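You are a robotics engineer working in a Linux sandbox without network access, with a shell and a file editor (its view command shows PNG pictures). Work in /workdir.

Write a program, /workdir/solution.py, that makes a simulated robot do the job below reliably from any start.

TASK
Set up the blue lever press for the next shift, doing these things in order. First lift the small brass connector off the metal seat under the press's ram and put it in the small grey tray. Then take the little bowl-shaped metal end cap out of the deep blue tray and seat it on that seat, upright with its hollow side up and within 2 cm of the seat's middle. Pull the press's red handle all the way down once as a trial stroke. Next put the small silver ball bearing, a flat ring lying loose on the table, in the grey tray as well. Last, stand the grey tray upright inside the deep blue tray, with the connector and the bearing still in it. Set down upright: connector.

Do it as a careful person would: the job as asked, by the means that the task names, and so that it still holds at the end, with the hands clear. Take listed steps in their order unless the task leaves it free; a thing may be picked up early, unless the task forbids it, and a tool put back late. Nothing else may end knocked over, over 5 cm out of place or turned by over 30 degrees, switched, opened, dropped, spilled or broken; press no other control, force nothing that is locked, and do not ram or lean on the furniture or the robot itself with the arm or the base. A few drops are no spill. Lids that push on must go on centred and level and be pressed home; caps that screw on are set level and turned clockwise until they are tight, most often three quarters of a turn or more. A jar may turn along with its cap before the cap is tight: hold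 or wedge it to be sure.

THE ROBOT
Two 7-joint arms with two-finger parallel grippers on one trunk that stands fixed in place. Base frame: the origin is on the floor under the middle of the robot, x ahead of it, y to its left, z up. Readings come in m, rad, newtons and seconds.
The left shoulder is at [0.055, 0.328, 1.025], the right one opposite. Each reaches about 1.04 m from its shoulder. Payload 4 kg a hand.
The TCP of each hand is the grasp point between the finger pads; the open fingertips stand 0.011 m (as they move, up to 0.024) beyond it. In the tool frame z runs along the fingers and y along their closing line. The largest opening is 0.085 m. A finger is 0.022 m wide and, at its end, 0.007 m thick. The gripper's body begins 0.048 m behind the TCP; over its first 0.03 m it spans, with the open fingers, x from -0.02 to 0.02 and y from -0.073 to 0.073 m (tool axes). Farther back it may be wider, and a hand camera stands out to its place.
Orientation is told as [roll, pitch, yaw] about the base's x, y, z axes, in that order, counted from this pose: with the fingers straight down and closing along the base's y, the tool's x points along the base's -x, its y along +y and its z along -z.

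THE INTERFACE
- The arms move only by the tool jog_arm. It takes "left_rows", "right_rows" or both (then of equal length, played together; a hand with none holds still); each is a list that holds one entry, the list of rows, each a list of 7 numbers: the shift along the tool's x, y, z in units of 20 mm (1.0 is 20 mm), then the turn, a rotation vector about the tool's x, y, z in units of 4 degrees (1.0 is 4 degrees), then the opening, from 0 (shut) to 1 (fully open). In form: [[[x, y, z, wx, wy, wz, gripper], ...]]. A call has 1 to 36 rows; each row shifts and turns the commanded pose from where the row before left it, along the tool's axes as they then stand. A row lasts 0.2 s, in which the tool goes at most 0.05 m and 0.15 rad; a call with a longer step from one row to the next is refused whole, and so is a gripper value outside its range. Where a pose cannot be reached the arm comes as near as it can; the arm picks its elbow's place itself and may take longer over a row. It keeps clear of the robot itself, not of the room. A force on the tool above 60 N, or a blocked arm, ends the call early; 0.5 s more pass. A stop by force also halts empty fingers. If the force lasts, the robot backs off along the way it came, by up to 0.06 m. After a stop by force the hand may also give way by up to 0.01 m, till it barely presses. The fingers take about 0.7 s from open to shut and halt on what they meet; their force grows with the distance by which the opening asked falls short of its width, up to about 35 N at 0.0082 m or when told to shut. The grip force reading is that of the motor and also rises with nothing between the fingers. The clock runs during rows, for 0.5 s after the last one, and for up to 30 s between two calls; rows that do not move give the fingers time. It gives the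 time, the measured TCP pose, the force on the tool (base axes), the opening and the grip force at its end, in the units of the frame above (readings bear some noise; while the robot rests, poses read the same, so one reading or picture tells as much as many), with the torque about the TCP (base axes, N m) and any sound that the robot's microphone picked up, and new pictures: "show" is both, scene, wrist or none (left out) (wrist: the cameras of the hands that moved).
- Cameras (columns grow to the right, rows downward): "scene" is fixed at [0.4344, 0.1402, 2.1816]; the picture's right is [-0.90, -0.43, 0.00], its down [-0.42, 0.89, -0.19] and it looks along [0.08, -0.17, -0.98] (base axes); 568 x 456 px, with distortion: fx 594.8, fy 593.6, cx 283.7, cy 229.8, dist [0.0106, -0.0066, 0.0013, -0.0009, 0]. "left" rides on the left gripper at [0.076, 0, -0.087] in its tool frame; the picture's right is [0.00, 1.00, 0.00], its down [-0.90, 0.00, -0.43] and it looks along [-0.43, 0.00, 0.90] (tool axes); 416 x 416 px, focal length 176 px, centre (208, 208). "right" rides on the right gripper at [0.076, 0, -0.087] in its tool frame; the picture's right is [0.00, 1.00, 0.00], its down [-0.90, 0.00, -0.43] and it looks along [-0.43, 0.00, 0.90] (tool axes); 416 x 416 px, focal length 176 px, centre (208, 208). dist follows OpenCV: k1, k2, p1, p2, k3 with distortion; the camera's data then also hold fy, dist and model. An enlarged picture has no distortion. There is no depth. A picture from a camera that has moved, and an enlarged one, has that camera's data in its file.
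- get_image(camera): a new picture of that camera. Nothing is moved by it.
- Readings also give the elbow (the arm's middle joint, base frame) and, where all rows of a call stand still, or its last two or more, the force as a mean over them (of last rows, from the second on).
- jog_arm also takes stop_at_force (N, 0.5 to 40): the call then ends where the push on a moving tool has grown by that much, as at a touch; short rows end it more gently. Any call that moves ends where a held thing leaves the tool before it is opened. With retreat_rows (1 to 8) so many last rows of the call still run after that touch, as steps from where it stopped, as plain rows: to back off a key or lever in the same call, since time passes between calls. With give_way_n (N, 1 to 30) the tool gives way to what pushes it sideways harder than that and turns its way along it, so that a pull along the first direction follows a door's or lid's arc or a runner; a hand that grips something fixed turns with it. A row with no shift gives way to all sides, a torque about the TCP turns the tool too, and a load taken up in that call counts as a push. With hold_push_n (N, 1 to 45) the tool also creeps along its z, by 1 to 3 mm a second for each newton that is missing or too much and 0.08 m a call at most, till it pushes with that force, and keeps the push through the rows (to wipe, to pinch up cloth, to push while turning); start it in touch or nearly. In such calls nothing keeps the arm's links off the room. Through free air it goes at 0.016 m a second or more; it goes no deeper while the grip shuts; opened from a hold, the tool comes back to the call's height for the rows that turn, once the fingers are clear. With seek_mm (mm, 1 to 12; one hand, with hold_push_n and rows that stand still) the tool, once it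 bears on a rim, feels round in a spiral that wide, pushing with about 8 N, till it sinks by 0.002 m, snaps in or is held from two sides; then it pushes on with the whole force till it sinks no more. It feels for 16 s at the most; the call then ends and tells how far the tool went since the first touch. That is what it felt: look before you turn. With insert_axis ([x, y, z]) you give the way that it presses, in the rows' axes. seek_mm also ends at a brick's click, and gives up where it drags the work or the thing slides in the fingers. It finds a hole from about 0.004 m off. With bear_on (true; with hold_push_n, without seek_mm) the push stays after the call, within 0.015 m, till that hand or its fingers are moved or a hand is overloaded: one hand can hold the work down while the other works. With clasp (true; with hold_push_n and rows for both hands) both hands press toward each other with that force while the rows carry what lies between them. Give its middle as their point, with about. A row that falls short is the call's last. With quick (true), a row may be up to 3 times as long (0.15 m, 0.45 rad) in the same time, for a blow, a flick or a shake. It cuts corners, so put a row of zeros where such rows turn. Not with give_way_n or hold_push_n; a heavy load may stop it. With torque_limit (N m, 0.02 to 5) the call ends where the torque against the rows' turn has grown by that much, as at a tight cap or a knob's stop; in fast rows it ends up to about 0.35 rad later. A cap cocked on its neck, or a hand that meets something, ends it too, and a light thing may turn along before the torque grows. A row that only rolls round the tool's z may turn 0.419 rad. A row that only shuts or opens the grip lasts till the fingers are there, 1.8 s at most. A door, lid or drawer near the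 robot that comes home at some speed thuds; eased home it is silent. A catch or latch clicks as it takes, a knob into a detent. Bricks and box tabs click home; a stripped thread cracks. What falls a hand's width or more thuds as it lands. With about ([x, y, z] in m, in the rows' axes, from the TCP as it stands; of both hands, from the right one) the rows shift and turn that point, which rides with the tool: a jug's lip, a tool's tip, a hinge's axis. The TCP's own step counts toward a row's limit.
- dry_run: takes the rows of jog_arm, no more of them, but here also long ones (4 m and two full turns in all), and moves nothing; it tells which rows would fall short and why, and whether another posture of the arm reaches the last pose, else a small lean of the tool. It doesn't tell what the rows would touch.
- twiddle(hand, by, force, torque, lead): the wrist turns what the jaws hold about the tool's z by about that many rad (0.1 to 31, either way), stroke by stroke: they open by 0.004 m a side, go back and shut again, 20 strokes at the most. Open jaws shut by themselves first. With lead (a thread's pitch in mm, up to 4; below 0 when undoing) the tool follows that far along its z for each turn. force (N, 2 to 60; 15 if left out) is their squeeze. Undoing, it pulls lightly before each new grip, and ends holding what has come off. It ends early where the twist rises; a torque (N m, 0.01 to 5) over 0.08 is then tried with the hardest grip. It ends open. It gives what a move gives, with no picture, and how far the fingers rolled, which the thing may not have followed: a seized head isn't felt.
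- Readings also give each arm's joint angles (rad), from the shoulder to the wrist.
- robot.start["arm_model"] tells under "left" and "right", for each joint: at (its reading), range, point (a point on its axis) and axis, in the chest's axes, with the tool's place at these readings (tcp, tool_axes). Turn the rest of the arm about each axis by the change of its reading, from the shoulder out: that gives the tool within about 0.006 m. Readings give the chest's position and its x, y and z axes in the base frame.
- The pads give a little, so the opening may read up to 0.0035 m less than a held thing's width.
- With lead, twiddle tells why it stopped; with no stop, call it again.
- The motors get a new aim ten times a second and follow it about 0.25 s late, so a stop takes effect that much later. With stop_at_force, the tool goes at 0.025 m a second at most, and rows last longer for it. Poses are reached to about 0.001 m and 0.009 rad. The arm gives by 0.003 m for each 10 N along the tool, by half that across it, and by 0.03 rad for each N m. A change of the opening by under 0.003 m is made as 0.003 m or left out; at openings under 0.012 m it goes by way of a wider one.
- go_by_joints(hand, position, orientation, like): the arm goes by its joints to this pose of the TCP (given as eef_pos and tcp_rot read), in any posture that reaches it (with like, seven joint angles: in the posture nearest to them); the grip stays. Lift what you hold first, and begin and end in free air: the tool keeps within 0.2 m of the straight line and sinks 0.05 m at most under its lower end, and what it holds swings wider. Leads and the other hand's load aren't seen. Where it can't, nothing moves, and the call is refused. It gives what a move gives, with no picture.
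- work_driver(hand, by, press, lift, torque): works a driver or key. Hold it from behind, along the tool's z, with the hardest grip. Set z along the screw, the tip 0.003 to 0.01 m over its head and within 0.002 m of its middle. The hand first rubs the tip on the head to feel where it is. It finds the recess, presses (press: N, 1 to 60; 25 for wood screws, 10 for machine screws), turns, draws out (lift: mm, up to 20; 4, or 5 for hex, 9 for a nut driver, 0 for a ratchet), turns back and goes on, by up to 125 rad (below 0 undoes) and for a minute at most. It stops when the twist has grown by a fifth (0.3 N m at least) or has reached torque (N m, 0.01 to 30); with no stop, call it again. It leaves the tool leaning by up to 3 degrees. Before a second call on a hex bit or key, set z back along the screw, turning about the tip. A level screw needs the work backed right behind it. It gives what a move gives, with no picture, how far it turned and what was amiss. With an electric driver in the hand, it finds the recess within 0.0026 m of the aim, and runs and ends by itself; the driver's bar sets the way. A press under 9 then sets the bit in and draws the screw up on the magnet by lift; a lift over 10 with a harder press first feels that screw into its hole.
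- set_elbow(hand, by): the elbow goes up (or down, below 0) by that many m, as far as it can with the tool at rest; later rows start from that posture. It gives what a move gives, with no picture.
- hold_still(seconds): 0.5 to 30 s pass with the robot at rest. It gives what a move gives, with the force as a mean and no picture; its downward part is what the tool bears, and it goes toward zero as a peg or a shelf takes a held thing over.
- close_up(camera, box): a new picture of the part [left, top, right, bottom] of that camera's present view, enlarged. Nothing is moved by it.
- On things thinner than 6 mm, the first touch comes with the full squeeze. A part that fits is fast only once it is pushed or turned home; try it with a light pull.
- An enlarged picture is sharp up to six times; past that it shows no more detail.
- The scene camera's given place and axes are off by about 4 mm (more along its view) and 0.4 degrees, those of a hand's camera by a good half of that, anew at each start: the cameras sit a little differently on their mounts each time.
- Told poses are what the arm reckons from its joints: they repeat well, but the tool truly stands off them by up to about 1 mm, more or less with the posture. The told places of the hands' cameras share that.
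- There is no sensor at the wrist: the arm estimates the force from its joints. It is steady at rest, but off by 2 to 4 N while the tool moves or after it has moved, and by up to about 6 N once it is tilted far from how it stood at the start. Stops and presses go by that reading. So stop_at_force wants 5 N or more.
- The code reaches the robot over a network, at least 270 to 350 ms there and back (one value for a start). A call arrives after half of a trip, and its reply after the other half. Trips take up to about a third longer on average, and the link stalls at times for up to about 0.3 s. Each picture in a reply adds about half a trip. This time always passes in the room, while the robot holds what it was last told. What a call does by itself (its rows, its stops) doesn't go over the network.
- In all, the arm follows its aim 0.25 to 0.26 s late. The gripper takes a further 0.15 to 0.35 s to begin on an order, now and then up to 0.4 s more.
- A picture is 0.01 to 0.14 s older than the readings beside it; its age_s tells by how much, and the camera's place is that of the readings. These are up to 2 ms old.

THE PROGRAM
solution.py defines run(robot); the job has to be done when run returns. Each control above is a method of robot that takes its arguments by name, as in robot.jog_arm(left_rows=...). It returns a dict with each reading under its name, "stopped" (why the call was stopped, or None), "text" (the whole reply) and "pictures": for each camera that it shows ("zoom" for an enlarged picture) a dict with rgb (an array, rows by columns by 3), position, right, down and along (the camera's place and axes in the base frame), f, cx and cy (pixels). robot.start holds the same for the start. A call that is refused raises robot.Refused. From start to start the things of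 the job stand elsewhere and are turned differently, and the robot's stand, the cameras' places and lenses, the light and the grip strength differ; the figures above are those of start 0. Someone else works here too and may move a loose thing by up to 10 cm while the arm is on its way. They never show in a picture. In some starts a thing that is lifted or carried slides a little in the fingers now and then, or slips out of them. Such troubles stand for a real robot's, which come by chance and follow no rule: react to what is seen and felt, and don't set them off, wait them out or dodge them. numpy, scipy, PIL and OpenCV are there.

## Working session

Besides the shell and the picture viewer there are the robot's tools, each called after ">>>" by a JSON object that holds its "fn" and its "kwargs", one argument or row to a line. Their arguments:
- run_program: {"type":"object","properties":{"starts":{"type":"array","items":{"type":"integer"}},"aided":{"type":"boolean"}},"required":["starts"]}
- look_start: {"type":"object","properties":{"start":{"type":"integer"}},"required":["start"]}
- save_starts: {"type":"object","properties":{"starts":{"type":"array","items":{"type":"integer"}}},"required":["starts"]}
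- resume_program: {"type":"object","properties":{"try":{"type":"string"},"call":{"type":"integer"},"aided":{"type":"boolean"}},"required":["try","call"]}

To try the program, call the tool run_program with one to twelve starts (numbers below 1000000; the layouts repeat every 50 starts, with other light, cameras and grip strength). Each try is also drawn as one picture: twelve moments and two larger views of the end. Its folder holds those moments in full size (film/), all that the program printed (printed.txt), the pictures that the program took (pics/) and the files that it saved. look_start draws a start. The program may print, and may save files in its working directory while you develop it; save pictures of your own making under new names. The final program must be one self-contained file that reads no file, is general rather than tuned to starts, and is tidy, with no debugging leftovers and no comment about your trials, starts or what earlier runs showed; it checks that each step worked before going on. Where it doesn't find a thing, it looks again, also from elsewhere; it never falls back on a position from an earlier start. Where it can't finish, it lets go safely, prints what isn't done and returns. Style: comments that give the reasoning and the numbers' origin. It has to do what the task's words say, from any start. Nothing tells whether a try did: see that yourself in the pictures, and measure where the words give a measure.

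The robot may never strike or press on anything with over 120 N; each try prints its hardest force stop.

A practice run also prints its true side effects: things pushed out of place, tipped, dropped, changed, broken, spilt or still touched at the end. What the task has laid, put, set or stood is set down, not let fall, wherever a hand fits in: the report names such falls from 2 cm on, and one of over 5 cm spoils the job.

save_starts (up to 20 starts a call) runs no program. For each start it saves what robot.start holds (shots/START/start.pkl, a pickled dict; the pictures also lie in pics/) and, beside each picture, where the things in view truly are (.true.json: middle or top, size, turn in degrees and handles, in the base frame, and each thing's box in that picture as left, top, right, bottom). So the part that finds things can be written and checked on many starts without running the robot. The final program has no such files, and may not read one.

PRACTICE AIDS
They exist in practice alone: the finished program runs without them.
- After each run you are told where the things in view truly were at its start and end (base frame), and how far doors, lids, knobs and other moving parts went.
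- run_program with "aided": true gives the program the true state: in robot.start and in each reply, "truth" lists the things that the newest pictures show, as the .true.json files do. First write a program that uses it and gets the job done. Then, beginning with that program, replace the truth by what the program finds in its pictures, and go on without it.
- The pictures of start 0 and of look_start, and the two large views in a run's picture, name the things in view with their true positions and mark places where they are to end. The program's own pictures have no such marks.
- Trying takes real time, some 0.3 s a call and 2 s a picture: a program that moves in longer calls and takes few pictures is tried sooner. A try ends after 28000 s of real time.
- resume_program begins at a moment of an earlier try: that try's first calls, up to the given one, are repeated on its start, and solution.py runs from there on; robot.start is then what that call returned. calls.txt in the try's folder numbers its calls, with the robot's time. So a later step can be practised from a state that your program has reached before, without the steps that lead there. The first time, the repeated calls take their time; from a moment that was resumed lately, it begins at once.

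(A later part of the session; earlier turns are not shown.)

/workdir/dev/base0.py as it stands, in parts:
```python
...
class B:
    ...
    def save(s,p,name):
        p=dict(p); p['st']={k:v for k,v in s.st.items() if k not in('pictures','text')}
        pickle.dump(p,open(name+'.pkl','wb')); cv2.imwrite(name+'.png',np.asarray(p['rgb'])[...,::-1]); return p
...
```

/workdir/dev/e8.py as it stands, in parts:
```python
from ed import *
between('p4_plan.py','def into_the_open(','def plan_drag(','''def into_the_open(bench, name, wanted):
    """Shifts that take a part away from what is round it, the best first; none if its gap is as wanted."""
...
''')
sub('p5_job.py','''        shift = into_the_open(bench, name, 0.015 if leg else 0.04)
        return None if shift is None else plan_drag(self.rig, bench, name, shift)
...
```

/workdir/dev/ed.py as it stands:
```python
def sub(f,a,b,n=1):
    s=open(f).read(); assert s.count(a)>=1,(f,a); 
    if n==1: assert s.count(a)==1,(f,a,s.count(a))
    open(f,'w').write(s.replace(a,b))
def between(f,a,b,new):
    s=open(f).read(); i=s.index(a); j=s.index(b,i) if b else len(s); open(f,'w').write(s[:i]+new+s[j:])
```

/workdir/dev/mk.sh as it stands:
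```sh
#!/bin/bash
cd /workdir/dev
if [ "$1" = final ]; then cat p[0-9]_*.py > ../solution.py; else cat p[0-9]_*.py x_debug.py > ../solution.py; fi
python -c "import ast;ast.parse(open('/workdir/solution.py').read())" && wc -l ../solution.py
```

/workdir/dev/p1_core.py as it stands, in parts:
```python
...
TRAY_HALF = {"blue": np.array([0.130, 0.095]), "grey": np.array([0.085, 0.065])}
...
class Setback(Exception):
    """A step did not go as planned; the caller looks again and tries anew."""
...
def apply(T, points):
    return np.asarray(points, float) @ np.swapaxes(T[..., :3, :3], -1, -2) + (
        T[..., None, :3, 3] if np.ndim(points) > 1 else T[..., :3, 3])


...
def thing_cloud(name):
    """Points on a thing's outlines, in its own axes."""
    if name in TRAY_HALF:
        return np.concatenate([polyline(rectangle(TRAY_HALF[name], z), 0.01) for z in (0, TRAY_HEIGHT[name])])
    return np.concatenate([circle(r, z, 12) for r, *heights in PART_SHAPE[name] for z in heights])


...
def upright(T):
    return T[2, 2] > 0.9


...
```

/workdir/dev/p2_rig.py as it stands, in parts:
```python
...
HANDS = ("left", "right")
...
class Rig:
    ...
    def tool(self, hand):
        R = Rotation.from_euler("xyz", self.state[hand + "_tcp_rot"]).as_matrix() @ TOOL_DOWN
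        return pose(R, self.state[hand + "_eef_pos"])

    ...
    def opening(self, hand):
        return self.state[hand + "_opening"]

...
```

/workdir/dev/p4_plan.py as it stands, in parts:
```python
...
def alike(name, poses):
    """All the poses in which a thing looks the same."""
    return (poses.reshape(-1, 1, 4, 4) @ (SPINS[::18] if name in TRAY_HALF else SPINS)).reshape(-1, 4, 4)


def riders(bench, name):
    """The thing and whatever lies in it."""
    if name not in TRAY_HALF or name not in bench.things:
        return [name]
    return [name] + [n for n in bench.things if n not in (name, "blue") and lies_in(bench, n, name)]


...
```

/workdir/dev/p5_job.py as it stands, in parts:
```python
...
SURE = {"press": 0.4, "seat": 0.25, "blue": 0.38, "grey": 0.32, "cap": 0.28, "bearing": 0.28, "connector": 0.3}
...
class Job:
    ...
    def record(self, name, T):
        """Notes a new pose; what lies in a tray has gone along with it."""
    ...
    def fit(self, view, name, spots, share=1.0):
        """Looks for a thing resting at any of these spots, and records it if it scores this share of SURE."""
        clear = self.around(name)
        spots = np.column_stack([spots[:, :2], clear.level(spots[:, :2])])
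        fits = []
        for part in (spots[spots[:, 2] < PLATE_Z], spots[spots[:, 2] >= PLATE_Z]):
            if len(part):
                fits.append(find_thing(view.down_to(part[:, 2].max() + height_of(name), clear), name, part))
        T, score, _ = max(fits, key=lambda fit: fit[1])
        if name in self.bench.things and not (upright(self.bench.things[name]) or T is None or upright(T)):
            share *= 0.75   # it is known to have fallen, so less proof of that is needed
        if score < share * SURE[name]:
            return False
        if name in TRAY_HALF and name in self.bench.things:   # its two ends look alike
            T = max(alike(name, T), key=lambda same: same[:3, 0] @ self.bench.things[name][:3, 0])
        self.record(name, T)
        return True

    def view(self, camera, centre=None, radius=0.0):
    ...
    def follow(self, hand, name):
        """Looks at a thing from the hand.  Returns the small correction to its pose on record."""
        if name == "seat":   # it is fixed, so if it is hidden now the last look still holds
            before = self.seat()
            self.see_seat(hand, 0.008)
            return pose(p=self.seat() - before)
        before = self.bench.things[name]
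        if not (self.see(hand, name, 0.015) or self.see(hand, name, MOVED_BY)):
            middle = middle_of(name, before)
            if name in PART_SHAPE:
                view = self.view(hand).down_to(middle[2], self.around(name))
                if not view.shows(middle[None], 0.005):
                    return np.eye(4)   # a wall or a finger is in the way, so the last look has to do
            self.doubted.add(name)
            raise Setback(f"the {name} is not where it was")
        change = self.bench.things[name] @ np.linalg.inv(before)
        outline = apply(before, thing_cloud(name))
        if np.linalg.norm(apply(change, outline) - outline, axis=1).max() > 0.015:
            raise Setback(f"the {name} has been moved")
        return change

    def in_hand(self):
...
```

```bash
cd /workdir; grep -h "^END" runs/041*/dbg.txt runs/040*/dbg.txt | head -20; python -c "
from PIL import Image
a=Image.open('runs/046_start47/pics/063_zoom.png').convert('RGB'); b=Image.open('runs/046_start47/pics/064_right.png').convert('RGB')
W=Image.new('RGB',(1100,550)); W.paste(a.resize((550,550)),(0,0)); W.paste(b.resize((550,550)),(550,0)); W.save('m.png')"; cat dev/p3_vision.py
```

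```text
END #226 t533 [1411s]
END #240 t576 [1571s]
END #321 t740 [2096s]
END #297 t699 [1957s]
END #226 t538 [1469s]
END #241 t560 [1522s]
END #302 t709 [2069s]
END #200 t491 [1374s]
END #260 t603 [1719s]
END #262 t616 [1766s]
END #231 t552 [1455s]
END #296 t655 [1841s]
END #448 t1017 [1902s]


# ---------------------------------------------------------------------------
# Seeing.  Every thing has a known shape, so it is found by sliding its edges
# over a picture until the contrast across them is greatest.
# ---------------------------------------------------------------------------
def ramp(x, zero, one):
    return np.clip((x - zero) / (one - zero), 0.0, 1.0)


def colour_layer(rgb, name):
    """How much each pixel looks like a material; ratios are used, since the light varies."""
    if name == "rgb":
        return np.log(rgb + 25.0)
    r, g, b = rgb[..., 0], rgb[..., 1], rgb[..., 2]
    top = rgb.max(-1) + 15.0
    if name in ("blue", "press"):
        # Green lies 0.2 to 0.35 of the way from red to blue on the tray, 0.5 to 0.65 on the press.
        light = ramp((g - r) / np.maximum(b - r, 10.0), 0.36, 0.50)
        blue = ramp((b - r) / top, 0.15, 0.45) * ramp((b - g) / top, 0.03, 0.16)
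        return blue * (light if name == "press" else 1 - light)
    if name == "grey":
        return ramp((rgb.max(-1) - rgb.min(-1)) / top, 0.50, 0.05)
    if name == "red":
        return np.clip((r - np.maximum(g, b)) / top, -0.15, 0.3) / 0.3
    if name == "brass":
        # Its sides mirror the green mat and look olive, but it never has much blue.
        return ramp((np.minimum(r, g + 5) - b) / top, -0.05, 0.22)
    return -top / 150   # "dark"


class View:
    def __init__(self, picture, shift=0.0):
        self.rgb = np.asarray(picture["rgb"], np.float32)
        self.origin = np.array(picture["position"]) + shift
        self.axes = Rotation.from_matrix([picture[k] for k in ("right", "down", "along")]).as_matrix()
        self.focal = np.array([picture["f"], picture.get("fy", picture["f"])])
        self.centre = np.array([picture["cx"], picture["cy"]]) - 0.5   # to array indices
        self.dist = picture.get("dist")
        self.open = np.ones(self.rgb.shape[:2], np.uint8)   # 0 where something stands in the way
        self.layers = {}

    def pixels(self, points):
        p = (points - self.origin) @ self.axes.T
        xy = p[..., :2] / np.maximum(p[..., 2:], 0.01)
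        if self.dist is not None:
            k1, k2, p1, p2, k3 = self.dist
            r2 = np.minimum((xy ** 2).sum(-1, keepdims=True), 2.0)
            xy = xy * (1 + r2 * (k1 + r2 * (k2 + r2 * k3)) + 2 * xy @ [[p2], [p1]]) + r2 * [p2, p1]
        return np.clip(xy * self.focal + self.centre, -1e4, 1e4)

    def scale(self, point):
        """Pixels a metre at this point."""
        return self.focal[0] / max((point - self.origin) @ self.axes[2], 0.01)

    def rays(self, pixels):
        xy = (np.asarray(pixels) - self.centre) / self.focal
        return unit(np.concatenate([xy, np.ones_like(xy[..., :1])], -1)) @ self.axes

    def on_level(self, pixel, z):
        ray = self.rays(pixel)
        return self.origin + ray * (z - self.origin[2]) / ray[2]

    def down_to(self, z, bench):
        """This view without the pixels whose rays meet something before they come down to height z."""
        rows, columns = self.open.shape
        rays = self.rays(grid(np.arange(1.5, rows, 4), np.arange(1.5, columns, 4))[:, ::-1])
        end = (z - self.origin[2]) / np.minimum(rays[:, 2], -0.02)
        gone = np.zeros(len(rays))
        for _ in range(40):   # each ray may safely go on as far as the nearest solid is away
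            on = gone < end
            gone[on] += np.maximum(bench.distance(self.origin + gone[on, None] * rays[on], z - 0.005), 0) * 1.2
        free = np.uint8(gone >= end).reshape(len(np.arange(1.5, rows, 4)), -1)
        view = copy.copy(self)
        view.open = self.open & cv2.resize(free, (columns, rows), interpolation=cv2.INTER_NEAREST)
        return view

    def shows(self, points, margin=0.0):
        """Which points are in plain view, together with this much round them."""
        size = 2 * int(margin * self.scale(points.mean(0))) + 1
        inner = cv2.erode(self.open, np.ones((size, size), np.uint8), borderValue=0)
        return self.read(inner, points[:, None])[:, 0] > 0

    def hide(self, points, margin=0.0):
        """Masks out the convex body that has these corners."""
        points = points[(points - self.origin) @ self.axes[2] > 0.01]
        if len(points) >= 3:
            hull = cv2.convexHull(np.int32(self.pixels(points)))
            cv2.fillConvexPoly(self.open, hull, 0)
            cv2.polylines(self.open, [hull], True, 0, int(min(200, 2 * margin * self.scale(points.mean(0)))) + 1)

    def layer(self, name, blur):
        blur = round(2 * np.log2(max(blur, 0.5)))
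        if (name, blur) not in self.layers:
            if name not in self.layers:
                self.layers[name] = colour_layer(cv2.GaussianBlur(self.rgb, (0, 0), 0.6), name)
            self.layers[name, blur] = cv2.GaussianBlur(self.layers[name], (0, 0), 2 ** (blur / 2))
        return self.layers[name, blur]

    def read(self, image, points):
        """An image's values at rows of points; zero outside the picture."""
        at = np.float32(self.pixels(points))
        return np.concatenate([cv2.remap(image, part, None, cv2.INTER_LINEAR)
                               for part in np.array_split(at, len(at) // 30000 + 1)])

    def contrast(self, edges, poses, width):
        """At each pose: the mean contrast across the edges (about 0 to 1), and the share in view.

        edges is a list of (layer, full contrast, points, outward directions) in the thing's axes.
        A material has to lie inside its edge; an "rgb" edge counts whichever side is brighter.
        """
        total, seen, count = 0.0, 0.0, 0
        blur = 0.6 * width * self.scale(apply(poses[0], edges[0][2].mean(0)))
        for name, full, at, out in edges:
            def change(way):
                ends = [apply(poses, at + side * width * way) for side in (-1, 1)]
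                return self.read(self.layer(name, blur), ends[0]) - self.read(self.layer(name, blur), ends[1]), ends

            step, (inner, outer) = change(out)
            if name == "rgb":   # an edge that crosses the expected one does not count
                lengthwise = change(unit(np.cross(out, at - apply(np.linalg.inv(poses[0]), self.origin))))[0]
                step = np.maximum(np.abs(step).mean(-1) - 2 * np.abs(lengthwise).mean(-1), 0)
            visible = self.read(self.open, inner) & self.read(self.open, outer)
            total = total + (visible * step / (np.abs(step) + full)).sum(-1)
            seen, count = seen + visible.sum(-1), count + len(at)
        # A few edges that happen to be in view must not make a good score by themselves.
        return total / np.maximum(seen, 0.45 * count), seen / count


def line_edge(corners, spacing):
    """Points on a level outline that runs anticlockwise, and the directions out of it."""
    line = polyline(corners, spacing)
    return (line[1:] + line[:-1]) / 2, unit(np.cross(np.diff(line, axis=0), UP))


def ring_edge(radius, z, n=32):
    return circle(radius, z, n), circle(1.0, 0.0, n)


def unhidden(view, T, outlines, profile, spacing):
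    """Those points on a turned part's outlines that the part itself does not hide, and the directions across them.

    profile is the part's half section, as (radius, height) corners.
    """
    eye = apply(np.linalg.inv(T), view.origin)
    at, out = map(np.concatenate, zip(*(line_edge([*line, line[0]], spacing) for line in outlines)))
    sight = unit(eye - at)
    ray = at[:, None] + np.arange(0.0015, 0.04, 0.001)[:, None] * sight[:, None]
    r, z = np.hypot(ray[..., :1], ray[..., 1:2]), ray[..., 2:]
    (r0, z0), (r1, z1) = np.transpose(profile), np.roll(profile, 1, 0).T
    crossings = ((z0 > z) != (z1 > z)) & (r < r0 + (z - z0) * (r1 - r0) / (z1 - z0 + 1e-12))
    bare = ~np.any(crossings.sum(-1) % 2, 1)
    return at[bare], unit(np.cross(np.cross(UP, out), sight))[bare]


def silhouette(view, T, bodies, spacing):
    """The outline of a union of convex bodies at pose T, as this view sees it."""
    eye = apply(np.linalg.inv(T), view.origin)
    facing = unit(np.concatenate(bodies).mean(0) - eye)
    across = np.linalg.svd(facing[None])[2][1:]

    def flat(points):
        return np.float32(1000 * (points - eye) @ across.T / ((points - eye) @ facing)[:, None])

    hulls = [body[cv2.convexHull(flat(body), returnPoints=False)[:, 0]] for body in bodies]
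    at, out = [], []
    for hull in hulls:
        line = polyline([*hull, hull[0]], spacing)
        middle = (line[1:] + line[:-1]) / 2
        normal = unit(np.cross(np.diff(line, axis=0), middle - eye))
        normal *= np.sign(((middle - hull.mean(0)) * normal).sum(-1, keepdims=True))
        bare = np.array([all(cv2.pointPolygonTest(flat(other), p.tolist(), False) < 0
                             for other in hulls if other is not hull)
                         for p in flat(middle + 0.3 * spacing * normal)])
        at.append(middle[bare])
        out.append(normal[bare])
    return np.concatenate(at), np.concatenate(out)


PRESS_BODIES = [box_corners((-PLATE_HALF[0], -PLATE_HALF[1], TABLE_Z), (*PLATE_HALF, PLATE_Z)),
                box_corners(BEAM_LOW, BEAM_HIGH),
                box_corners((0.030, -0.025, BEAM_HIGH[2]), (0.070, 0.025, 1.185))]
CAP_PROFILE = [(0.024, 0.004), (0.024, 0.0063), (0.0198, 0.0078), (0.0181, 0.016), (0.0131, 0.016), (0.0108, 0.0136),
               (0.0108, 0.009), (0.0, 0.009), (0.0, 0.004)]
UPTURNED_PROFILE = [(0.024, 0.004), (0.024, 0.0063), (0.0181, 0.016)]
HEXAGON, BARB_TIP = circle(0.012, 0.0105, 6), circle(0.004, 0.036, 12)
CONNECTOR_BODIES = [np.concatenate([HEXAGON, HEXAGON * [1, 1, 0]]),
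                    np.concatenate([circle(0.0057, 0.0105, 12), circle(0.0057, 0.031, 12), BARB_TIP])]
BARB_PROFILE = [(0.0057, 0.0), (0.0057, 0.031), (0.004, 0.036), (0.0, 0.036), (0.0, 0.0)]
HANDLE_BODY = apply(pose(turn([0, -LEVER_REST, 0]), PIVOT),
                    np.concatenate([circle(HANDLE_RADIUS, z, 12) for z in (HANDLE_FROM, HANDLE_TO)]))


def tray_body(name):
    return box_corners((*-TRAY_HALF[name], 0.003), (*TRAY_HALF[name], TRAY_HEIGHT[name]))


def edges_of(name, view, T):
    """The edges by which a thing at about the pose T is known."""
    if name == "press":
        return [("press", 0.3, *silhouette(view, T, PRESS_BODIES, 0.015)),
                ("red", 0.3, *silhouette(view, T, [HANDLE_BODY], 0.015))]
    if name == "seat":
        # The rim's top mirrors the ceiling and is grey; its sides mirror the blue plate.
        outer, inner = (line_edge(rectangle([h, h], SEAT_Z + SEAT_RIM), 0.004) for h in (SEAT_HALF, POCKET_HALF))
        return [("grey", 0.3, *outer), ("rgb", 0.2, *outer), ("rgb", 0.2, *inner)]
    if name in TRAY_HALF:
        half, top = TRAY_HALF[name], TRAY_HEIGHT[name]
        return [(name, 0.15, *silhouette(view, T, [tray_body(name)], half[1] / 7)),
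                ("rgb", 0.15, *line_edge(rectangle(half, top), half[1] / 4)),
                ("rgb", 0.15, *line_edge(rectangle(half - TRAY_RIM, top), half[1] / 4))]
    if name == "cap" and not upright(T):   # a plain disc
        outline = silhouette(view, T, [np.concatenate([circle(r, z, 32) for r, z in UPTURNED_PROFILE])], 0.005)
        return [("grey", 0.3, *outline), ("rgb", 0.15, *outline)]
    if name == "cap":
        return [("rgb", 0.15, *unhidden(view, T, [circle(r, z, 24) for r, z in CAP_PROFILE[:6]], CAP_PROFILE, 1.0))]
    if name == "bearing":
        seal, bore = ring_edge(0.0088, 0.007, 16), ring_edge(0.0056, 0.007, 16)
        return [("red", 0.2, *seal), ("red", 0.2, bore[0], -bore[1]), ("rgb", 0.3, *ring_edge(0.011, 0.007, 16))]
    outline = silhouette(view, T, CONNECTOR_BODIES, 0.003)
    if not upright(T):
        return [("brass", 0.3, *outline), ("rgb", 0.15, *outline)]
    # The connector's sides mirror the mat; only what faces up is sure to look like brass.
    tops = unhidden(view, T, [HEXAGON, BARB_TIP], BARB_PROFILE, 0.003)
    return [("brass", 0.3, *tops), ("rgb", 0.15, *tops), ("rgb", 0.15, *outline)]


# For each thing: the width of the first, coarse search step, and the arm on which a turn acts (0: round).
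SEARCH = {"press": (0.012, 0.15), "seat": (0.002, 0.0), "blue": (0.008, 0.13),
          "grey": (0.006, 0.085), "cap": (0.002, 0.0), "bearing": (0.0015, 0.0), "connector": (0.002, 0.012)}


def nudged(T, steps):
    """T shifted on the level and turned about its own foot by rows of (dx, dy, dyaw)."""
    return pose(turn(steps[:, 2:3] * UP) @ T[:3, :3], T[:3, 3] + steps * [1, 1, 0])


def polish(view, name, T, width):
    """Climbs from T to the best fit with ever finer steps; gives the pose, its score and share in view."""
    arm = SEARCH[name][1]
    near = np.arange(-2, 3) / 2
    # A round part's rings lie close together, so the search reaches past the next one.
    steps = grid(near, near, near / arm) if arm else grid(*[np.arange(-12, 13) / 2] * 2, [0.0])
    finest = max(1.2 / view.scale(T[:3, 3]), SEARCH[name][0] / 5)
    width = max(width, finest)
    while True:
        edges = edges_of(name, view, T)
        for stride in (width, width / 2) if width > finest else (width, width / 2, width / 4):
            poses = nudged(T, steps * stride)
            score, seen = view.contrast(edges, poses, width)
            T = poses[score.argmax()]
        if width <= finest:
            return T, score.max(), seen[score.argmax()]
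        width = max(width / 2, finest)


def search(view, name, spots, turns, tries=4):
    """The best fit of a thing, starting from any of these spots in any of these turns."""
    if not len(spots):
        return None, 0.0, 0.0
    width = max(SEARCH[name][0], 1.0 / view.scale(spots.mean(0)))
    poses, scores = [], []
    for R in turns:
        edges = edges_of(name, view, shifted(R, spots.mean(0)))
        poses.append(shifted(R, spots))
        scores += [view.contrast(edges, part, width)[0] for part in np.array_split(poses[-1], len(spots) // 5000 + 1)]
    poses, scores, fits = np.concatenate(poses), np.concatenate(scores), []
    while len(fits) < tries and scores.max() > -1:
        T = poses[scores.argmax()]
        fits.append(polish(view, name, T, width))
        # The next try starts from a different hill.
        scores[(np.linalg.norm(poses[:, :3, 3] - T[:3, 3], axis=1) < 2.5 * width)
               & (np.abs(poses[:, :3, 0] @ T[:3, 0]) > 0.95)] = -1
    return max(fits, key=lambda fit: fit[1])


def disc(centre, radius, step):
    line = np.arange(-int(radius / step), int(radius / step) + 1) * step
    offsets = grid(line, line, [0.0])
    return centre + offsets[np.linalg.norm(offsets, axis=1) <= radius]


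def yawed(degrees):
    return standing(np.radians(degrees)[:, None] * UP)


def find_press(view):
    """The press makes the largest light blue patches; it faces the robot to within a right angle."""
    _, _, stats, centres = cv2.connectedComponentsWithStats(np.uint8(view.layer("press", 3) > 0.4))
    # From high above, its plate and its beam make one patch; from a hand, the plate shows by itself.
    z = (PLATE_Z + BEAM_HIGH[2]) / 2 if view.origin[2] > PIVOT[2] + HANDLE_TO else PLATE_Z
    fits = [(None, 0.0, 0.0)]
    for i in 1 + np.argsort(-stats[1:, cv2.CC_STAT_AREA])[:2]:
        guess = view.on_level(centres[i], z) * [1, 1, 0]
        turns = yawed(np.degrees(np.arctan2(guess[1], guess[0])) + np.arange(-90, 91, 6))
        fits.append(search(view, "press", disc(guess, 0.15, 0.015), turns))
    return max(fits, key=lambda fit: fit[1])


def find_thing(view, name, spots):
    """Searches only those spots where the thing's colour shows; a part may be upright or fallen."""
    # The colour layer, the size of the patch that it is averaged over, and the least that it has to show.
    layer, size, least = {"blue": ("blue", 0.04, 0.3), "grey": ("grey", 0.025, 0.4), "cap": ("grey", 0.010, 0.3),
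                          "bearing": ("red", 0.004, -0.35), "connector": ("brass", 0.004, 0.2)}[name]
    if len(spots):
        points = spots + (0.010 if name == "connector" else height_of(name) / 2) * UP
        colour = view.read(view.layer(layer, size * view.scale(points.mean(0))), points[:, None])[:, 0]
        # A tray may be known by its rim while its middle is hidden.
        spots = spots[(colour > least) | (name in TRAY_HALF) & ~view.shows(points, size)]
    turns = range(0, 180, 6) if name in TRAY_HALF else range(0, 60, 15) if name == "connector" else [0]
    best = search(view, name, spots, yawed(turns))
    if name in FALLEN:
        turns = range(0, 360, 15) if name == "connector" else [0]
        T, score, seen = search(view, name, spots, yawed(turns) @ FALLEN[name])
        # A fallen part is known by its outline alone, which an upright one may share: it has to fit much
        # better.  A cap has to be in nearly full view as well, or its hollow may just be hidden.
        weight = 0.55 * ramp(seen, 0.2, 0.8) if name == "cap" else 0.8
        best = max(best, (T, score * weight, seen), key=lambda fit: fit[1])
    return best


def mount_error(view, tool):
    """Where a hand's camera truly sits against its told place (tool axes), from the open fingertips."""
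    y, z, at, out = 0.0430, 0.0105, [], []
    lines = [([[PAD_HALF, y, z], [-PAD_HALF, y, z], [-PAD_HALF, y, z - 0.030]], [0, -1, 0]),
             ([[PAD_HALF, y + 0.006, z], [PAD_HALF, y, z]], [0.8, 0, 0.6])]
    for (corners, outward), side in itertools.product(lines, ([1, 1, 1], [1, -1, 1])):
        at.append(polyline(corners, 0.0012)[1:-1] * side)
        out.append(np.tile(np.multiply(outward, side), (len(at[-1]), 1)))
    edges = [("dark", 0.4, np.concatenate(at), np.concatenate(out))]
    best, near = np.zeros(3), np.arange(-4, 5)
    for width, stride in ((0.003, 0.0015), (0.0015, 0.0007), (0.0007, 0.0003), (0.0007, 0.0001)):
        steps = best + grid(near, near, near) * stride
        best = steps[view.contrast(edges, tool @ pose(p=steps), width)[0].argmax()]
    return -best


class Eyes:
    """Takes pictures, corrected for how the cameras sit and masked where the robot is in the way."""

    def __init__(self, rig):
        self.rig = rig
        self.first = {camera: View(picture) for camera, picture in rig.state["pictures"].items()}
        self.first_tool = {hand: rig.tool(hand) for hand in HANDS}
        self.mount = {hand: np.zeros(3) for hand in HANDS}
        self.scene_shift = np.zeros(3)
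        for hand in HANDS:
            tips = View(self.picture(hand, rig.tool(hand)[:3, 3], 0.06))
            self.mount[hand] = mount_error(tips, rig.tool(hand))

    def picture(self, camera, centre=None, radius=0.0):
        """The camera's whole view, or an enlargement that takes in a ball round centre."""
        if centre is not None:
            lens = self.first[camera]
            if camera in HANDS:
                centre = apply(self.first_tool[camera] @ np.linalg.inv(self.rig.tool(camera)), centre)
            size = np.array(lens.open.shape[::-1])
            half = size * max(radius * lens.scale(centre) / size.min(), 1 / 12)   # sharp up to six times
            if half[0] < 0.45 * size[0]:
                middle = np.clip(lens.pixels(centre), half, size - half)
                box = np.round([*(middle - half), *(middle + half)]).astype(int).tolist()
                return self.rig.robot.close_up(camera=camera, box=box)["pictures"]["zoom"]
        return self.rig.robot.get_image(camera=camera)["pictures"][camera]

    def view(self, camera, centre=None, radius=0.0):
        rig, picture = self.rig, self.picture(camera, centre, radius)
        if camera == "scene":
            view = View(picture, self.scene_shift)
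            for hand in HANDS:
                centres, radii = rig.body(hand, rig.joints(hand)[None])
                for ball, r in zip(centres[0], radii):
                    cv2.circle(view.open, np.int32(view.pixels(ball)).tolist(), int(r * view.scale(ball)), 0, -1)
            return view
        tool = rig.tool(camera)
        view = View(picture, tool[:3, :3] @ self.mount[camera])
        view.hide(apply(tool, box_corners(*PALM)))
        for outline, half in finger_outlines(rig.opening(camera)):
            sides = finger_points(outline, half, 1.0)
            for finger in (sides[:2], sides[2:]):
                view.hide(apply(tool, np.concatenate(finger)), 0.001)
        return view
```

View /workdir/m.png

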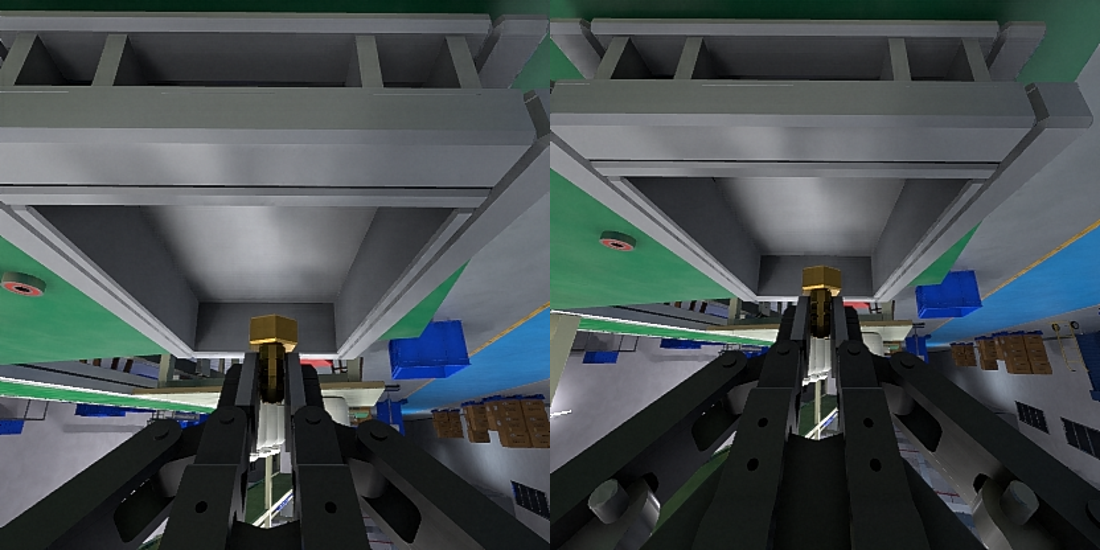

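```bash
cd /workdir/dev; cat > e9.py <<'E'
from ed import *
sub('p5_job.py','''        if name in self.bench.things and not (upright(self.bench.things[name]) or T is None or upright(T)):
            share *= 0.75   # it is known to have fallen, so less proof of that is needed
        if score < share * SURE[name]:
            return False
        if name in TRAY_HALF and name in self.bench.things:   # its two ends look alike
            T = max(alike(name, T), key=lambda same: same[:3, 0] @ self.bench.things[name][:3, 0])
        self.record(name, T)
        return True
''','''        before = self.bench.things.get(name)
        if before is not None and T is not None:
            if name in TRAY_HALF:   # its two ends look alike
                T = max(alike(name, T), key=lambda same: same[:3, 0] @ before[:3, 0])
            # Less proof is needed of what is expected: a tray just where it was, or a fallen part still lying.
            if moved_by(name, before, T) < 0.004 if name in TRAY_HALF else not (upright(before) or upright(T)):
                share *= 0.75
        if score < share * SURE[name]:
            return False
        self.record(name, T)
        return True
''')
sub('p5_job.py','''        change = self.bench.things[name] @ np.linalg.inv(before)
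        outline = apply(before, thing_cloud(name))
        if np.linalg.norm(apply(change, outline) - outline, axis=1).max() > 0.015:
            raise Setback(f"the {name} has been moved")
        return change
''','''        if moved_by(name, before, self.bench.things[name]) > 0.015:
            raise Setback(f"the {name} has been moved")
        return self.bench.things[name] @ np.linalg.inv(before)
''')
sub('p4_plan.py','''def riders(bench, name):
''','''def moved_by(name, A, B):
    """The farthest that any point of a thing goes between two poses."""
    return np.linalg.norm(apply(A, thing_cloud(name)) - apply(B, thing_cloud(name)), axis=1).max()


def riders(bench, name):
''')
E
PYTHONPATH=. python e9.py
mkdir -p ../runs/stage47; cp ../runs/046_start47/{first.pkl,calls.txt} ../runs/stage47/; cp ../runs/046_start47/state_142.pkl ../runs/stage47/state_127.pkl
echo "stage47 127 283.5" > resume.txt
cat > hook.py <<'E'
job.rig.aim = {h: job.rig.tool(h) for h in HANDS}
job.rig.asked = {h: job.rig.opening(h) for h in HANDS}
job.doubted |= {'cap', 'connector', 'grey'}
job.fell.add('cap')
E
./mk.sh; cat p2_rig.py | sed -n 1,186p
```

```text
2168 ../solution.py


# ---------------------------------------------------------------------------
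# Moving the robot.
# ---------------------------------------------------------------------------
HANDS = ("left", "right")
TWIN = {"left": "right", "right": "left"}
JOINT_SLACK = 0.10    # rad kept from every limit, so that the arm follows the predicted path
SWING_ROOM = 0.035    # gap kept during free swings, whose path is known least well


class Rig:
    def __init__(self, robot):
        self.robot, self.state = robot, robot.start
        chest = pose(np.array(self.state["chest axes"]).T, self.state["chest position"])
        self.arms = {h: Arm(self.state["arm_model"][h], chest) for h in HANDS}
        self.asked = {h: MAX_OPENING for h in HANDS}
        self.aim = {h: self.tool(h) for h in HANDS}   # the commanded poses, from which rows count
        # Parked, an arm is swung aside at its first joint, off the table and out of the scene camera's way.
        self.parked = {h: np.maximum(self.joints(h) - 1.2 * np.eye(7)[0], self.arms[h].limits[:, 0] + 0.05)
                       for h in HANDS}
        self.random = np.random.default_rng(0)

    def tool(self, hand):
        R = Rotation.from_euler("xyz", self.state[hand + "_tcp_rot"]).as_matrix() @ TOOL_DOWN
        return pose(R, self.state[hand + "_eef_pos"])

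    def joints(self, hand):
        return np.array(self.state[hand + "_joint angles"])

    def opening(self, hand):
        return self.state[hand + "_opening"]

    def force(self, hand):
        return np.array(self.state[hand + "_contact_force"])

    def play(self, hand, poses, **options):
        """Runs through the poses, one a row.  Returns why it was stopped, or None."""
        for first in range(0, len(poses), 36):   # a call takes 36 rows, in units of 20 mm and 4 degrees
            rows = []
            for T in poses[first:first + 36]:
                step = np.linalg.inv(self.aim[hand]) @ T
                rows.append([*map(float, step[:3, 3] / 0.02), *map(float, np.degrees(rotvec_of(step[:3, :3])) / 4),
                             self.asked[hand] / MAX_OPENING])
                self.aim[hand] = T
            self.state = self.robot.jog_arm(**{hand + "_rows": [rows]}, **options)
            why = self.state["stopped"] or ("out of reach" if "out of reach" in self.state["text"] else None)
            if why:
                self.aim[hand] = self.tool(hand)
                return why
        return None

    def feel(self, hand, goal, force, step):
        """Creeps toward goal.  Returns whether something was touched on the way."""
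        why = self.play(hand, between(self.aim[hand], goal, step), stop_at_force=force)
        if why and "as much as was asked" not in why:
            raise Setback(f"the {hand} hand was stopped: {why}")
        return bool(why)

    def blocked(self, hand, goal, force, step):
        """Whether the way to goal is barred.  A false touch, from the wandering reading, does not come twice."""
        return all(self.feel(hand, goal, force, step) and np.linalg.norm(self.tool(hand)[:3, 3] - goal[:3, 3]) > 0.002
                   for _ in range(2))

    def move(self, hand, *corners, step=0.02):
        """Goes through free air by these poses."""
        for _ in range(2):
            why = self.play(hand, through([self.aim[hand], *corners], step, 4 * step)[1:])
            if why:
                raise Setback(f"the {hand} hand was stopped: {why}")
            # Poses are reached to about 1 mm.  More than that means the aim on record has drifted.
            if np.linalg.norm(self.tool(hand)[:3, 3] - corners[-1][:3, 3]) < 0.0025:
                return
            self.aim[hand], corners = self.tool(hand), corners[-1:]

    def grip(self, hand, width):
        self.asked[hand] = float(np.clip(width, 0.0, MAX_OPENING))
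        self.play(hand, [self.aim[hand]])
        return self.opening(hand)

    def body(self, hand, q):
        """Centres of balls that cover an arm with its hand, and their radii."""
        arm = self.arms[hand]
        ends = np.array([[0, 0, -0.03, 0.08], [0.03, 0, -0.12, 0.08], [0, 0, -0.21, 0.05]])
        balls = arm.balls(q)
        return (np.concatenate([balls, apply(arm.forward(q)[0], ends[:, :3])], 1),
                np.concatenate([np.full(balls.shape[1], LINK_RADIUS), ends[:, 3]]))

    def as_guest(self, hand, q):
        """An arm at these joint angles, as an obstacle for the other one."""
        centres, radii = self.body(hand, q[None])
        return np.column_stack([centres[0], radii])

    def arm_room(self, hand, q, bench):
        """For rows of joint angles: the gap to the bench and to the rest of the robot, the other arm parked."""
        centres, radii = self.body(hand, q)
        links = centres[:, 2:-3]
        gaps = [bench.distance(links).min(-1) - LINK_RADIUS,
                1.80 - centres[..., 2].max(-1),                                    # lamps, scene camera
                (rod_distance(centres, (-0.05, 0, 0), (-0.05, 0, 2.5), 0.035) - radii).min(-1)]   # mast
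        for arm in self.arms.values():                                            # the arms' own posts
            gaps.append((rod_distance(centres[:, -5:], arm.shoulder - UP, arm.shoulder, 0.055) - radii[-5:]).min(-1))
        theirs, their_radii = self.body(TWIN[hand], self.parked[TWIN[hand]][None])
        apart = np.linalg.norm(centres[:, :, None] - theirs[0], axis=-1) - radii[:, None] - their_radii
        return np.min(gaps + [apart.min((1, 2))], 0)

    def swing_room(self, hand, q, bench):
        tool_room = bench.room(self.arms[hand].forward(q)[0], self.asked[hand])
        return np.minimum(tool_room, self.arm_room(hand, q, bench))

    def route(self, hand, goal, bench):
        """Joint angles to pass through on a clear way to goal, the shortest that is found."""
        arm, start = self.arms[hand], self.joints(hand)
        ends = self.swing_room(hand, np.array([start, goal]), bench)

        def clear(a, b):
            q = np.linspace(a, b, int(np.abs(b - a).max() / 0.05) + 2)
            # Near the two ends the gap may be as small as it is there, but has to open up.
            need = np.minimum(SWING_ROOM, np.minimum(ends[0] + 0.05 * np.abs(q - start).max(1),
                                                     ends[1] + 0.05 * np.abs(q - goal).max(1)) - 0.004)
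            return all(np.all(self.swing_room(hand, q[k], bench) >= need[k])
                       for k in (slice(None, None, 6), slice(None)))

        def raised(q, by):
            q = q[None]
            for T in between(arm.forward(q)[0][0], shifted(arm.forward(q)[0][0], by)):
                nearer, miss = arm.solve(q, T)
                if miss[0] > 2e-3 or arm.slack(nearer)[0] < 0.03:
                    break
                q = nearer
            return q[0]

        def drawn_in(q):
            return raised(q, 0.15 * UP + 0.10 * unit((arm.shoulder - arm.forward(q[None])[0][0, :3, 3]) * [1, 1, 0]))

        if clear(start, goal):
            return [goal]
        # Else by way of poses drawn up and in at the two ends, and a random one between, ever farther off.
        firsts = [[]] + [[q] for q in [drawn_in(start)] if clear(start, q)]
        lasts = [[]] + [[q] for q in [drawn_in(goal)] if clear(q, goal)]
        middles = (start + goal) / 2 + self.random.normal(size=(400, 7)) * np.linspace(0.2, 1.3, 400)[:, None]
        middles = middles[arm.slack(middles) > JOINT_SLACK]
        middles = middles[self.swing_room(hand, middles, bench) > 2 * SWING_ROOM]
        for middle in [[]] + [[q] for q in middles]:
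            for first, last in itertools.product(firsts, lasts):
                inner = [(first or [start])[0], *middle, (last or [goal])[0]]
                if all(clear(a, b) for a, b in zip(inner[:-1], inner[1:])):
                    return first + middle + last + [goal]
        raise Setback(f"no clear way for the {hand} arm")

    def swing(self, hand, corners):
        """Goes by these joint angles, in legs short enough for go_by_joints to take them as they are."""
        for corner in corners:
            way = np.linspace(self.joints(hand), corner, 61)[1:]
            # Near a straight wrist a longer leg may end in another posture than the one asked for.
            stride = np.where(np.abs(way[:, 5]) < 0.4, 0.2, 1.0)
            effort = np.cumsum(np.abs(way[1] - way[0]).max() / stride)
            for share in np.linspace(0, 1, int(effort[-1]) + 2)[1:]:
                self.swing_leg(hand, way[np.searchsorted(effort, share * effort[-1])])

    def swing_leg(self, hand, q):
        T = self.arms[hand].forward(q[None])[0][0]
        angles = Rotation.from_matrix(T[:3, :3] @ TOOL_DOWN).as_euler("xyz")
        try:
            self.state = self.robot.go_by_joints(hand=hand, position=T[:3, 3].tolist(),
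                                                 orientation=angles.tolist(), like=q.tolist())
        except self.robot.Refused as why:
            if np.abs(q - self.joints(hand)).max() < 0.15:
                raise Setback(f"the {hand} arm refused a swing: {why}")
            self.swing_leg(hand, (self.joints(hand) + q) / 2)
            return self.swing_leg(hand, q)
        self.aim[hand] = T
        if self.state["stopped"] or np.abs(self.joints(hand) - q).max() > 0.5:
            self.aim[hand] = self.tool(hand)
            raise Setback(f"the {hand} arm did not swing as planned: {self.state['stopped']}")

    def park(self, hand, bench):
        if np.abs(self.joints(hand) - self.parked[hand]).max() > 0.3:
            twin = self.as_guest(TWIN[hand], self.joints(TWIN[hand]))
            self.swing(hand, self.route(hand, self.parked[hand], bench.but(guest=twin)))

    def go(self, hand, goal, bench):
        """The other arm makes way first, unless it is meant to stay."""
        if bench.guest is None:
            self.park(TWIN[hand], bench)
        self.swing(hand, self.route(hand, goal, bench))
```

>>> {"fn": "resume_program", "kwargs": {
  "try": "runs/044_start47",
  "call": 127
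}}

```text
start 47: the program ran to its end; ended at 695 s after 194 calls; force stops 0; side effects: none; picture: runs/047_start47/film.png
truly, at the start (base frame, m): hose connector middle [0.856, -0.247, 0.828], turned -45.0 degrees; ball bearing tray inside top [0.692, 0.212, 0.757], turned -150.0 degrees; end cap middle [0.483, -0.178, 0.765], turned 27.0 degrees; lever press nest top [0.856, -0.247, 0.81], turned -135.0 degrees; lever press handle middle [0.811, -0.259, 1.313], turned to -0.0 degrees (shut 0.0, open 80.0); ball bearing middle [0.814, 0.098, 0.753], turned 73.0 degrees; ball bearing tray middle [0.692, 0.212, 0.772], turned -150.0 degrees; end cap tray inside top [0.471, -0.153, 0.757], turned 30.0 degrees; end cap tray middle [0.471, -0.153, 0.805], turned 30.0 degrees
truly, at the end (base frame, m): hose connector middle [0.491, -0.139, 0.782], turned -14.0 degrees; ball bearing tray inside top [0.49, -0.139, 0.764], turned -150.0 degrees; end cap middle [0.856, -0.248, 0.818], turned 12.0 degrees; lever press nest top [0.856, -0.247, 0.81], turned -135.0 degrees; lever press handle middle [0.811, -0.259, 1.313], turned to -0.0 degrees (shut 0.0, open 80.0); ball bearing middle [0.53, -0.117, 0.767], turned 108.0 degrees; ball bearing tray middle [0.49, -0.139, 0.779], turned -150.0 degrees; end cap tray inside top [0.471, -0.153, 0.757], turned 30.0 degrees
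truly, parts that move: lever press handle turns from 0 (shut) to 80 (open) degrees: -0 at the start, -0 to 76.4 on the way, -0 at the end; lever press ram slides from 0 (shut) to 80 (open) mm: -0 at the start, -0 to 76.4 on the way, 0 at the end
The press is set up.
END #320 t691 [1635s]
```

```bash
cd /workdir/dev; rm hook.py; cut -c1-170 ../runs/047_start47/dbg.txt | head -60
```

```text
resumed stage47 127
#128 t285 [521s] find grey
   #129 t285 see grey      scenez s0.72 v1.00 [0.6914 0.2173 0.75  ] 
#129 t285 [523s] find connector
   #130 t285 see connector scenez s0.51 v1.00 [0.6928 0.2169 0.757 ] 
#130 t285 [526s] find cap
#131 t285 [529s] hunt cap
   #133 t285 see cap       scenez s0.53 v0.72 [ 0.5165 -0.0621  0.757 ] 
   #134 t285 see cap       scenez s0.49 v0.71 [ 0.5163 -0.0618  0.757 ] 
#134 t285 [548s] slide cap w0 right lean 30u cost 2.6 final False
   #139 t305 see cap       rightz s0.63 v1.00 [ 0.5192 -0.0636  0.757 ] 
   #140 shut: 0.0000 [3.5 1.3 0.8]
   #142 t312 see cap       rightz s0.24 v0.45 [ 0.5226 -0.0592  0.757 ] 
   #143 t312 see cap       rightz s0.27 v0.41 [ 0.5233 -0.0589  0.757 ] 
   #145 t318 jog_arm right [0.5159, -0.0711, 0.8116] F [3.0, 1.3, 2.2] op 0.0 
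   #146 t319 jog_arm right [0.5163, -0.0719, 0.8017] F [1.9, 1.2, 1.5] op 0.0 
   #147 t323 jog_arm right [0.5162, -0.0719, 0.7927] F [2.6, 1.6, 1.7] op 0.0 stopped in row 13 (right hand): the force on the tool changed by as much as was asked; the c
   #148 t324 jog_arm right [0.5163, -0.0721, 0.7927] F [2.9, 1.6, 1.9] op 0.0 stopped in row 5 (right hand): the force on the tool changed by as much as was asked; the co
   #150 t331 jog_arm right [0.4965, -0.1161, 0.7929] F [4.1, 3.0, 3.7] op 0.0 
   #151 shut: 0.0000 [3.9 3.2 3.8]
   #154 t337 see cap       rightz s0.59 v1.00 [ 0.4985 -0.1093  0.757 ] 
#154 t337 [683s] take cap w48 right lean 20u cost 5.2 final False
   #158 t343 see cap       rightz s0.68 v1.00 [ 0.4981 -0.1089  0.757 ] 
   #161 t350 see cap       rightz s0.54 v1.00 [ 0.4986 -0.1096  0.757 ] 
   #162 t353 jog_arm right [0.4991, -0.1114, 0.7903] F [3.0, 1.5, 1.1] op 0.0577 
   #163 t355 jog_arm right [0.4991, -0.1122, 0.7807] F [1.9, 0.9, 1.3] op 0.0577 
   #164 shut: 0.0474 [1.1 0.6 2.1]
#165 t359 [741s] put cap w48 right lean 20u cost 5.2 final False
   #169 t370 jog_arm right [0.5589, 0.0877, 0.7831] F [1.9, 1.6, 1.6] op 0.0466 
   #170 t373 jog_arm right [0.5586, 0.088, 0.775] F [0.9, 0.8, 1.6] op 0.0466 stopped in row 9 (right hand): the force on the tool changed by as much as was asked; the co
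   #174 t378 see cap       rightz s0.60 v1.00 [0.5582 0.0908 0.75  ] 
#174 t378 [792s] take cap w48 right lean 50u cost 2.2 final True
   #182 t391 see cap       rightz s0.69 v1.00 [0.559  0.0905 0.75  ] 
   #182 t391 see cap       rightz s0.53 v1.00 [0.5587 0.0904 0.766 ] 
   #185 t397 see cap       rightz s0.66 v1.00 [0.5591 0.09   0.75  ] 
   #186 t401 jog_arm right [0.5502, 0.0876, 0.7828] F [2.8, 1.2, 0.6] op 0.0577 
   #187 t402 jog_arm right [0.5508, 0.0868, 0.7724] F [2.0, 1.2, 1.0] op 0.0577 
   #188 shut: 0.0474 [1.6 1.  0.6]
#189 t406 [869s] put cap w48 right lean 50u cost 2.2 final True
   #193 t415 see seat      rightz s0.57 v0.65 [ 0.8571 -0.2464  0.    ] 
   #194 t415 see cap       rightz s0.64 v0.94 [ 0.805  -0.2343  0.865 ] 
   in hand: slid [0.0597 0.8037 0.997 ] None
   #196 t423 jog_arm right [0.8479, -0.2452, 0.841] F [3.6, -1.3, 0.4] op 0.0474 
   #197 t425 jog_arm right [0.848, -0.2454, 0.8374] F [2.3, 0.5, 1.3] op 0.0474 stopped in row 7 (right hand): the force on the tool changed by as much as was asked; the 
   #198 t426 jog_arm right [0.8479, -0.2454, 0.8374] F [2.0, 0.2, 1.0] op 0.0474 stopped in row 5 (right hand): the force on the tool changed by as much as was asked; the
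   #202 t432 see seat      rightz s0.60 v0.81 [ 0.8579 -0.2476  0.    ] 
   #203 t432 see cap       rightz s0.51 v1.00 [ 0.8568 -0.2449  0.81  ] 
#203 t432 [962s] slide cap w0 right lean 55u cost 0.6 final False
   #210 t442 see seat      rightz s0.61 v0.80 [ 0.8575 -0.2469  0.    ] 
   #211 shut: 0.0000 [ 0.5 -2.4 -0.9]
   #213 t448 see seat      rightz s0.60 v0.54 [ 0.857  -0.2466  0.    ] 
   #214 t451 jog_arm right [0.8433, -0.2378, 0.8603] F [0.4, 0.5, -0.9] op 0.0 
   #215 t453 jog_arm right [0.8434, -0.2386, 0.8506] F [0.6, 0.9, 1.2] op 0.0 
   #216 t457 jog_arm right [0.8431, -0.2381, 0.8417] F [1.7, -0.2, 5.6] op 0.0 
   #218 t459 jog_arm right [0.8447, -0.2386, 0.8417] F [-3.1, 1.3, 9.0] op 0.0 
   #219 shut: 0.0000 [-3.3  1.3  9.2]
   #222 t464 see seat      rightz s0.58 v0.79 [ 0.857  -0.2472  0.    ] 
   #223 t464 see cap       rightz s0.49 v1.00 [ 0.8569 -0.2469  0.81  ] 
#223 t464 [1064s] stroke 
   #233 t495 see seat      leftz  s0.57 v0.67 [ 0.8561 -0.2507  0.    ] 
```

View /workdir/runs/047_start47/film.png

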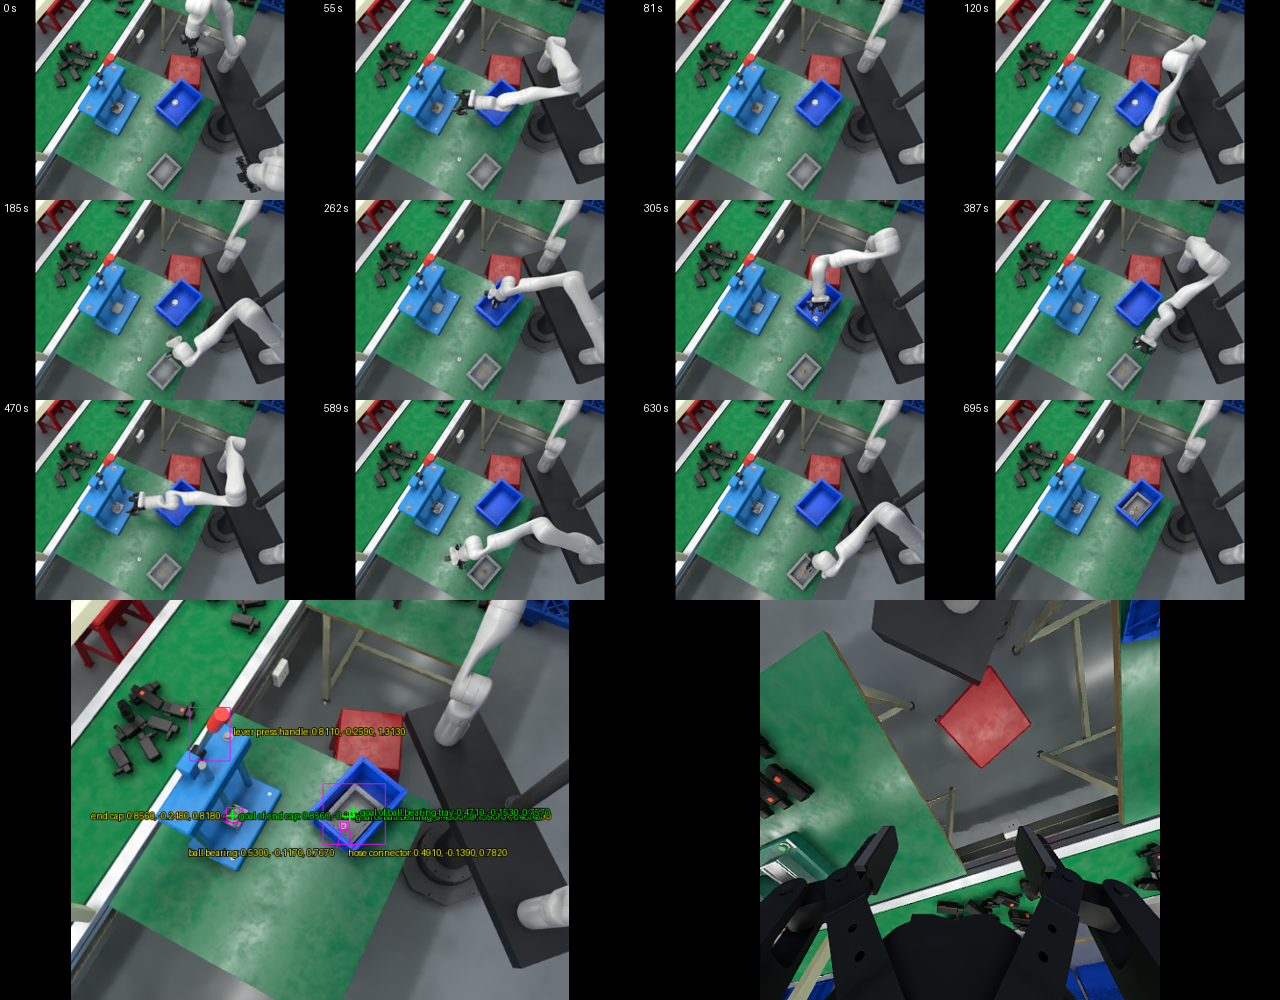

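```bash
cd /workdir/dev; export OMP_NUM_THREADS=1; timeout 560 python t_mc.py 301 12 connector-plate-L connector-seat-L connector-grey-L connector-table-L > c1.txt & timeout 560 python t_mc.py 302 12 cap-plate-U cap-plate-L cap-blue-U cap-blue-L bearing-grey2-U cap-table-L > c2.txt; wait; for f in c1.txt c2.txt; do awk '{k=$3; n[k]++; if ($0 ~ /FAIL|LOOP/) f[k]++} END {for (k in n) print k, n[k], "fail", f[k]+0}' $f; done; grep -hE "FAIL|LOOP|Error" c1.txt c2.txt
```

```text
connector-grey-L 12 fail 0
connector-table-L 12 fail 2
connector-plate-L 12 fail 3
connector-seat-L 12 fail 3
cap-blue-U 12 fail 0
cap-blue-L 12 fail 0
cap-plate-U 12 fail 0
cap-table-L 12 fail 2
bearing-grey2-U 12 fail 0
cap-plate-L 12 fail 0
301:0,0  7 connector-plate-L  at [-10.  56.] dir [0.8 0.6]: slide20 grey*r5 FAIL 10s
301:0,1 10 connector-seat-L   at [-8.  4.] dir [-0.7  0.7]: grey*l6 FAIL 7s
301:1,1  1 connector-seat-L   at [4. 5.] dir [-0.  1.]: grey*l5 FAIL 8s
301:3,0  9 connector-plate-L  at [-79.  54.] dir [-0.3  0.9]: grey*l6 FAIL 20s
301:4,0 29 connector-plate-L  at [-3. 59.] dir [-0.7  0.7]: slide20 grey*l5 FAIL 7s
301:5,3 11 connector-table-L  at [-153.  186.] dir [-0.2  1. ]: grey*l6 FAIL 6s
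301:6,1  9 connector-seat-L   at [3. 5.] dir [-1.   0.2]: grey*l6 FAIL 4s
301:7,3 16 connector-table-L  at [-123.  130.] dir [-0.1  1. ]: grey*l5 FAIL 8s
302:2,5 20 cap-table-L        at [-128.  -35.] dir [0. 0.]:  FAIL 5s
302:5,5 20 cap-table-L        at [-127.  -28.] dir [0. 0.]:  FAIL 5s
```

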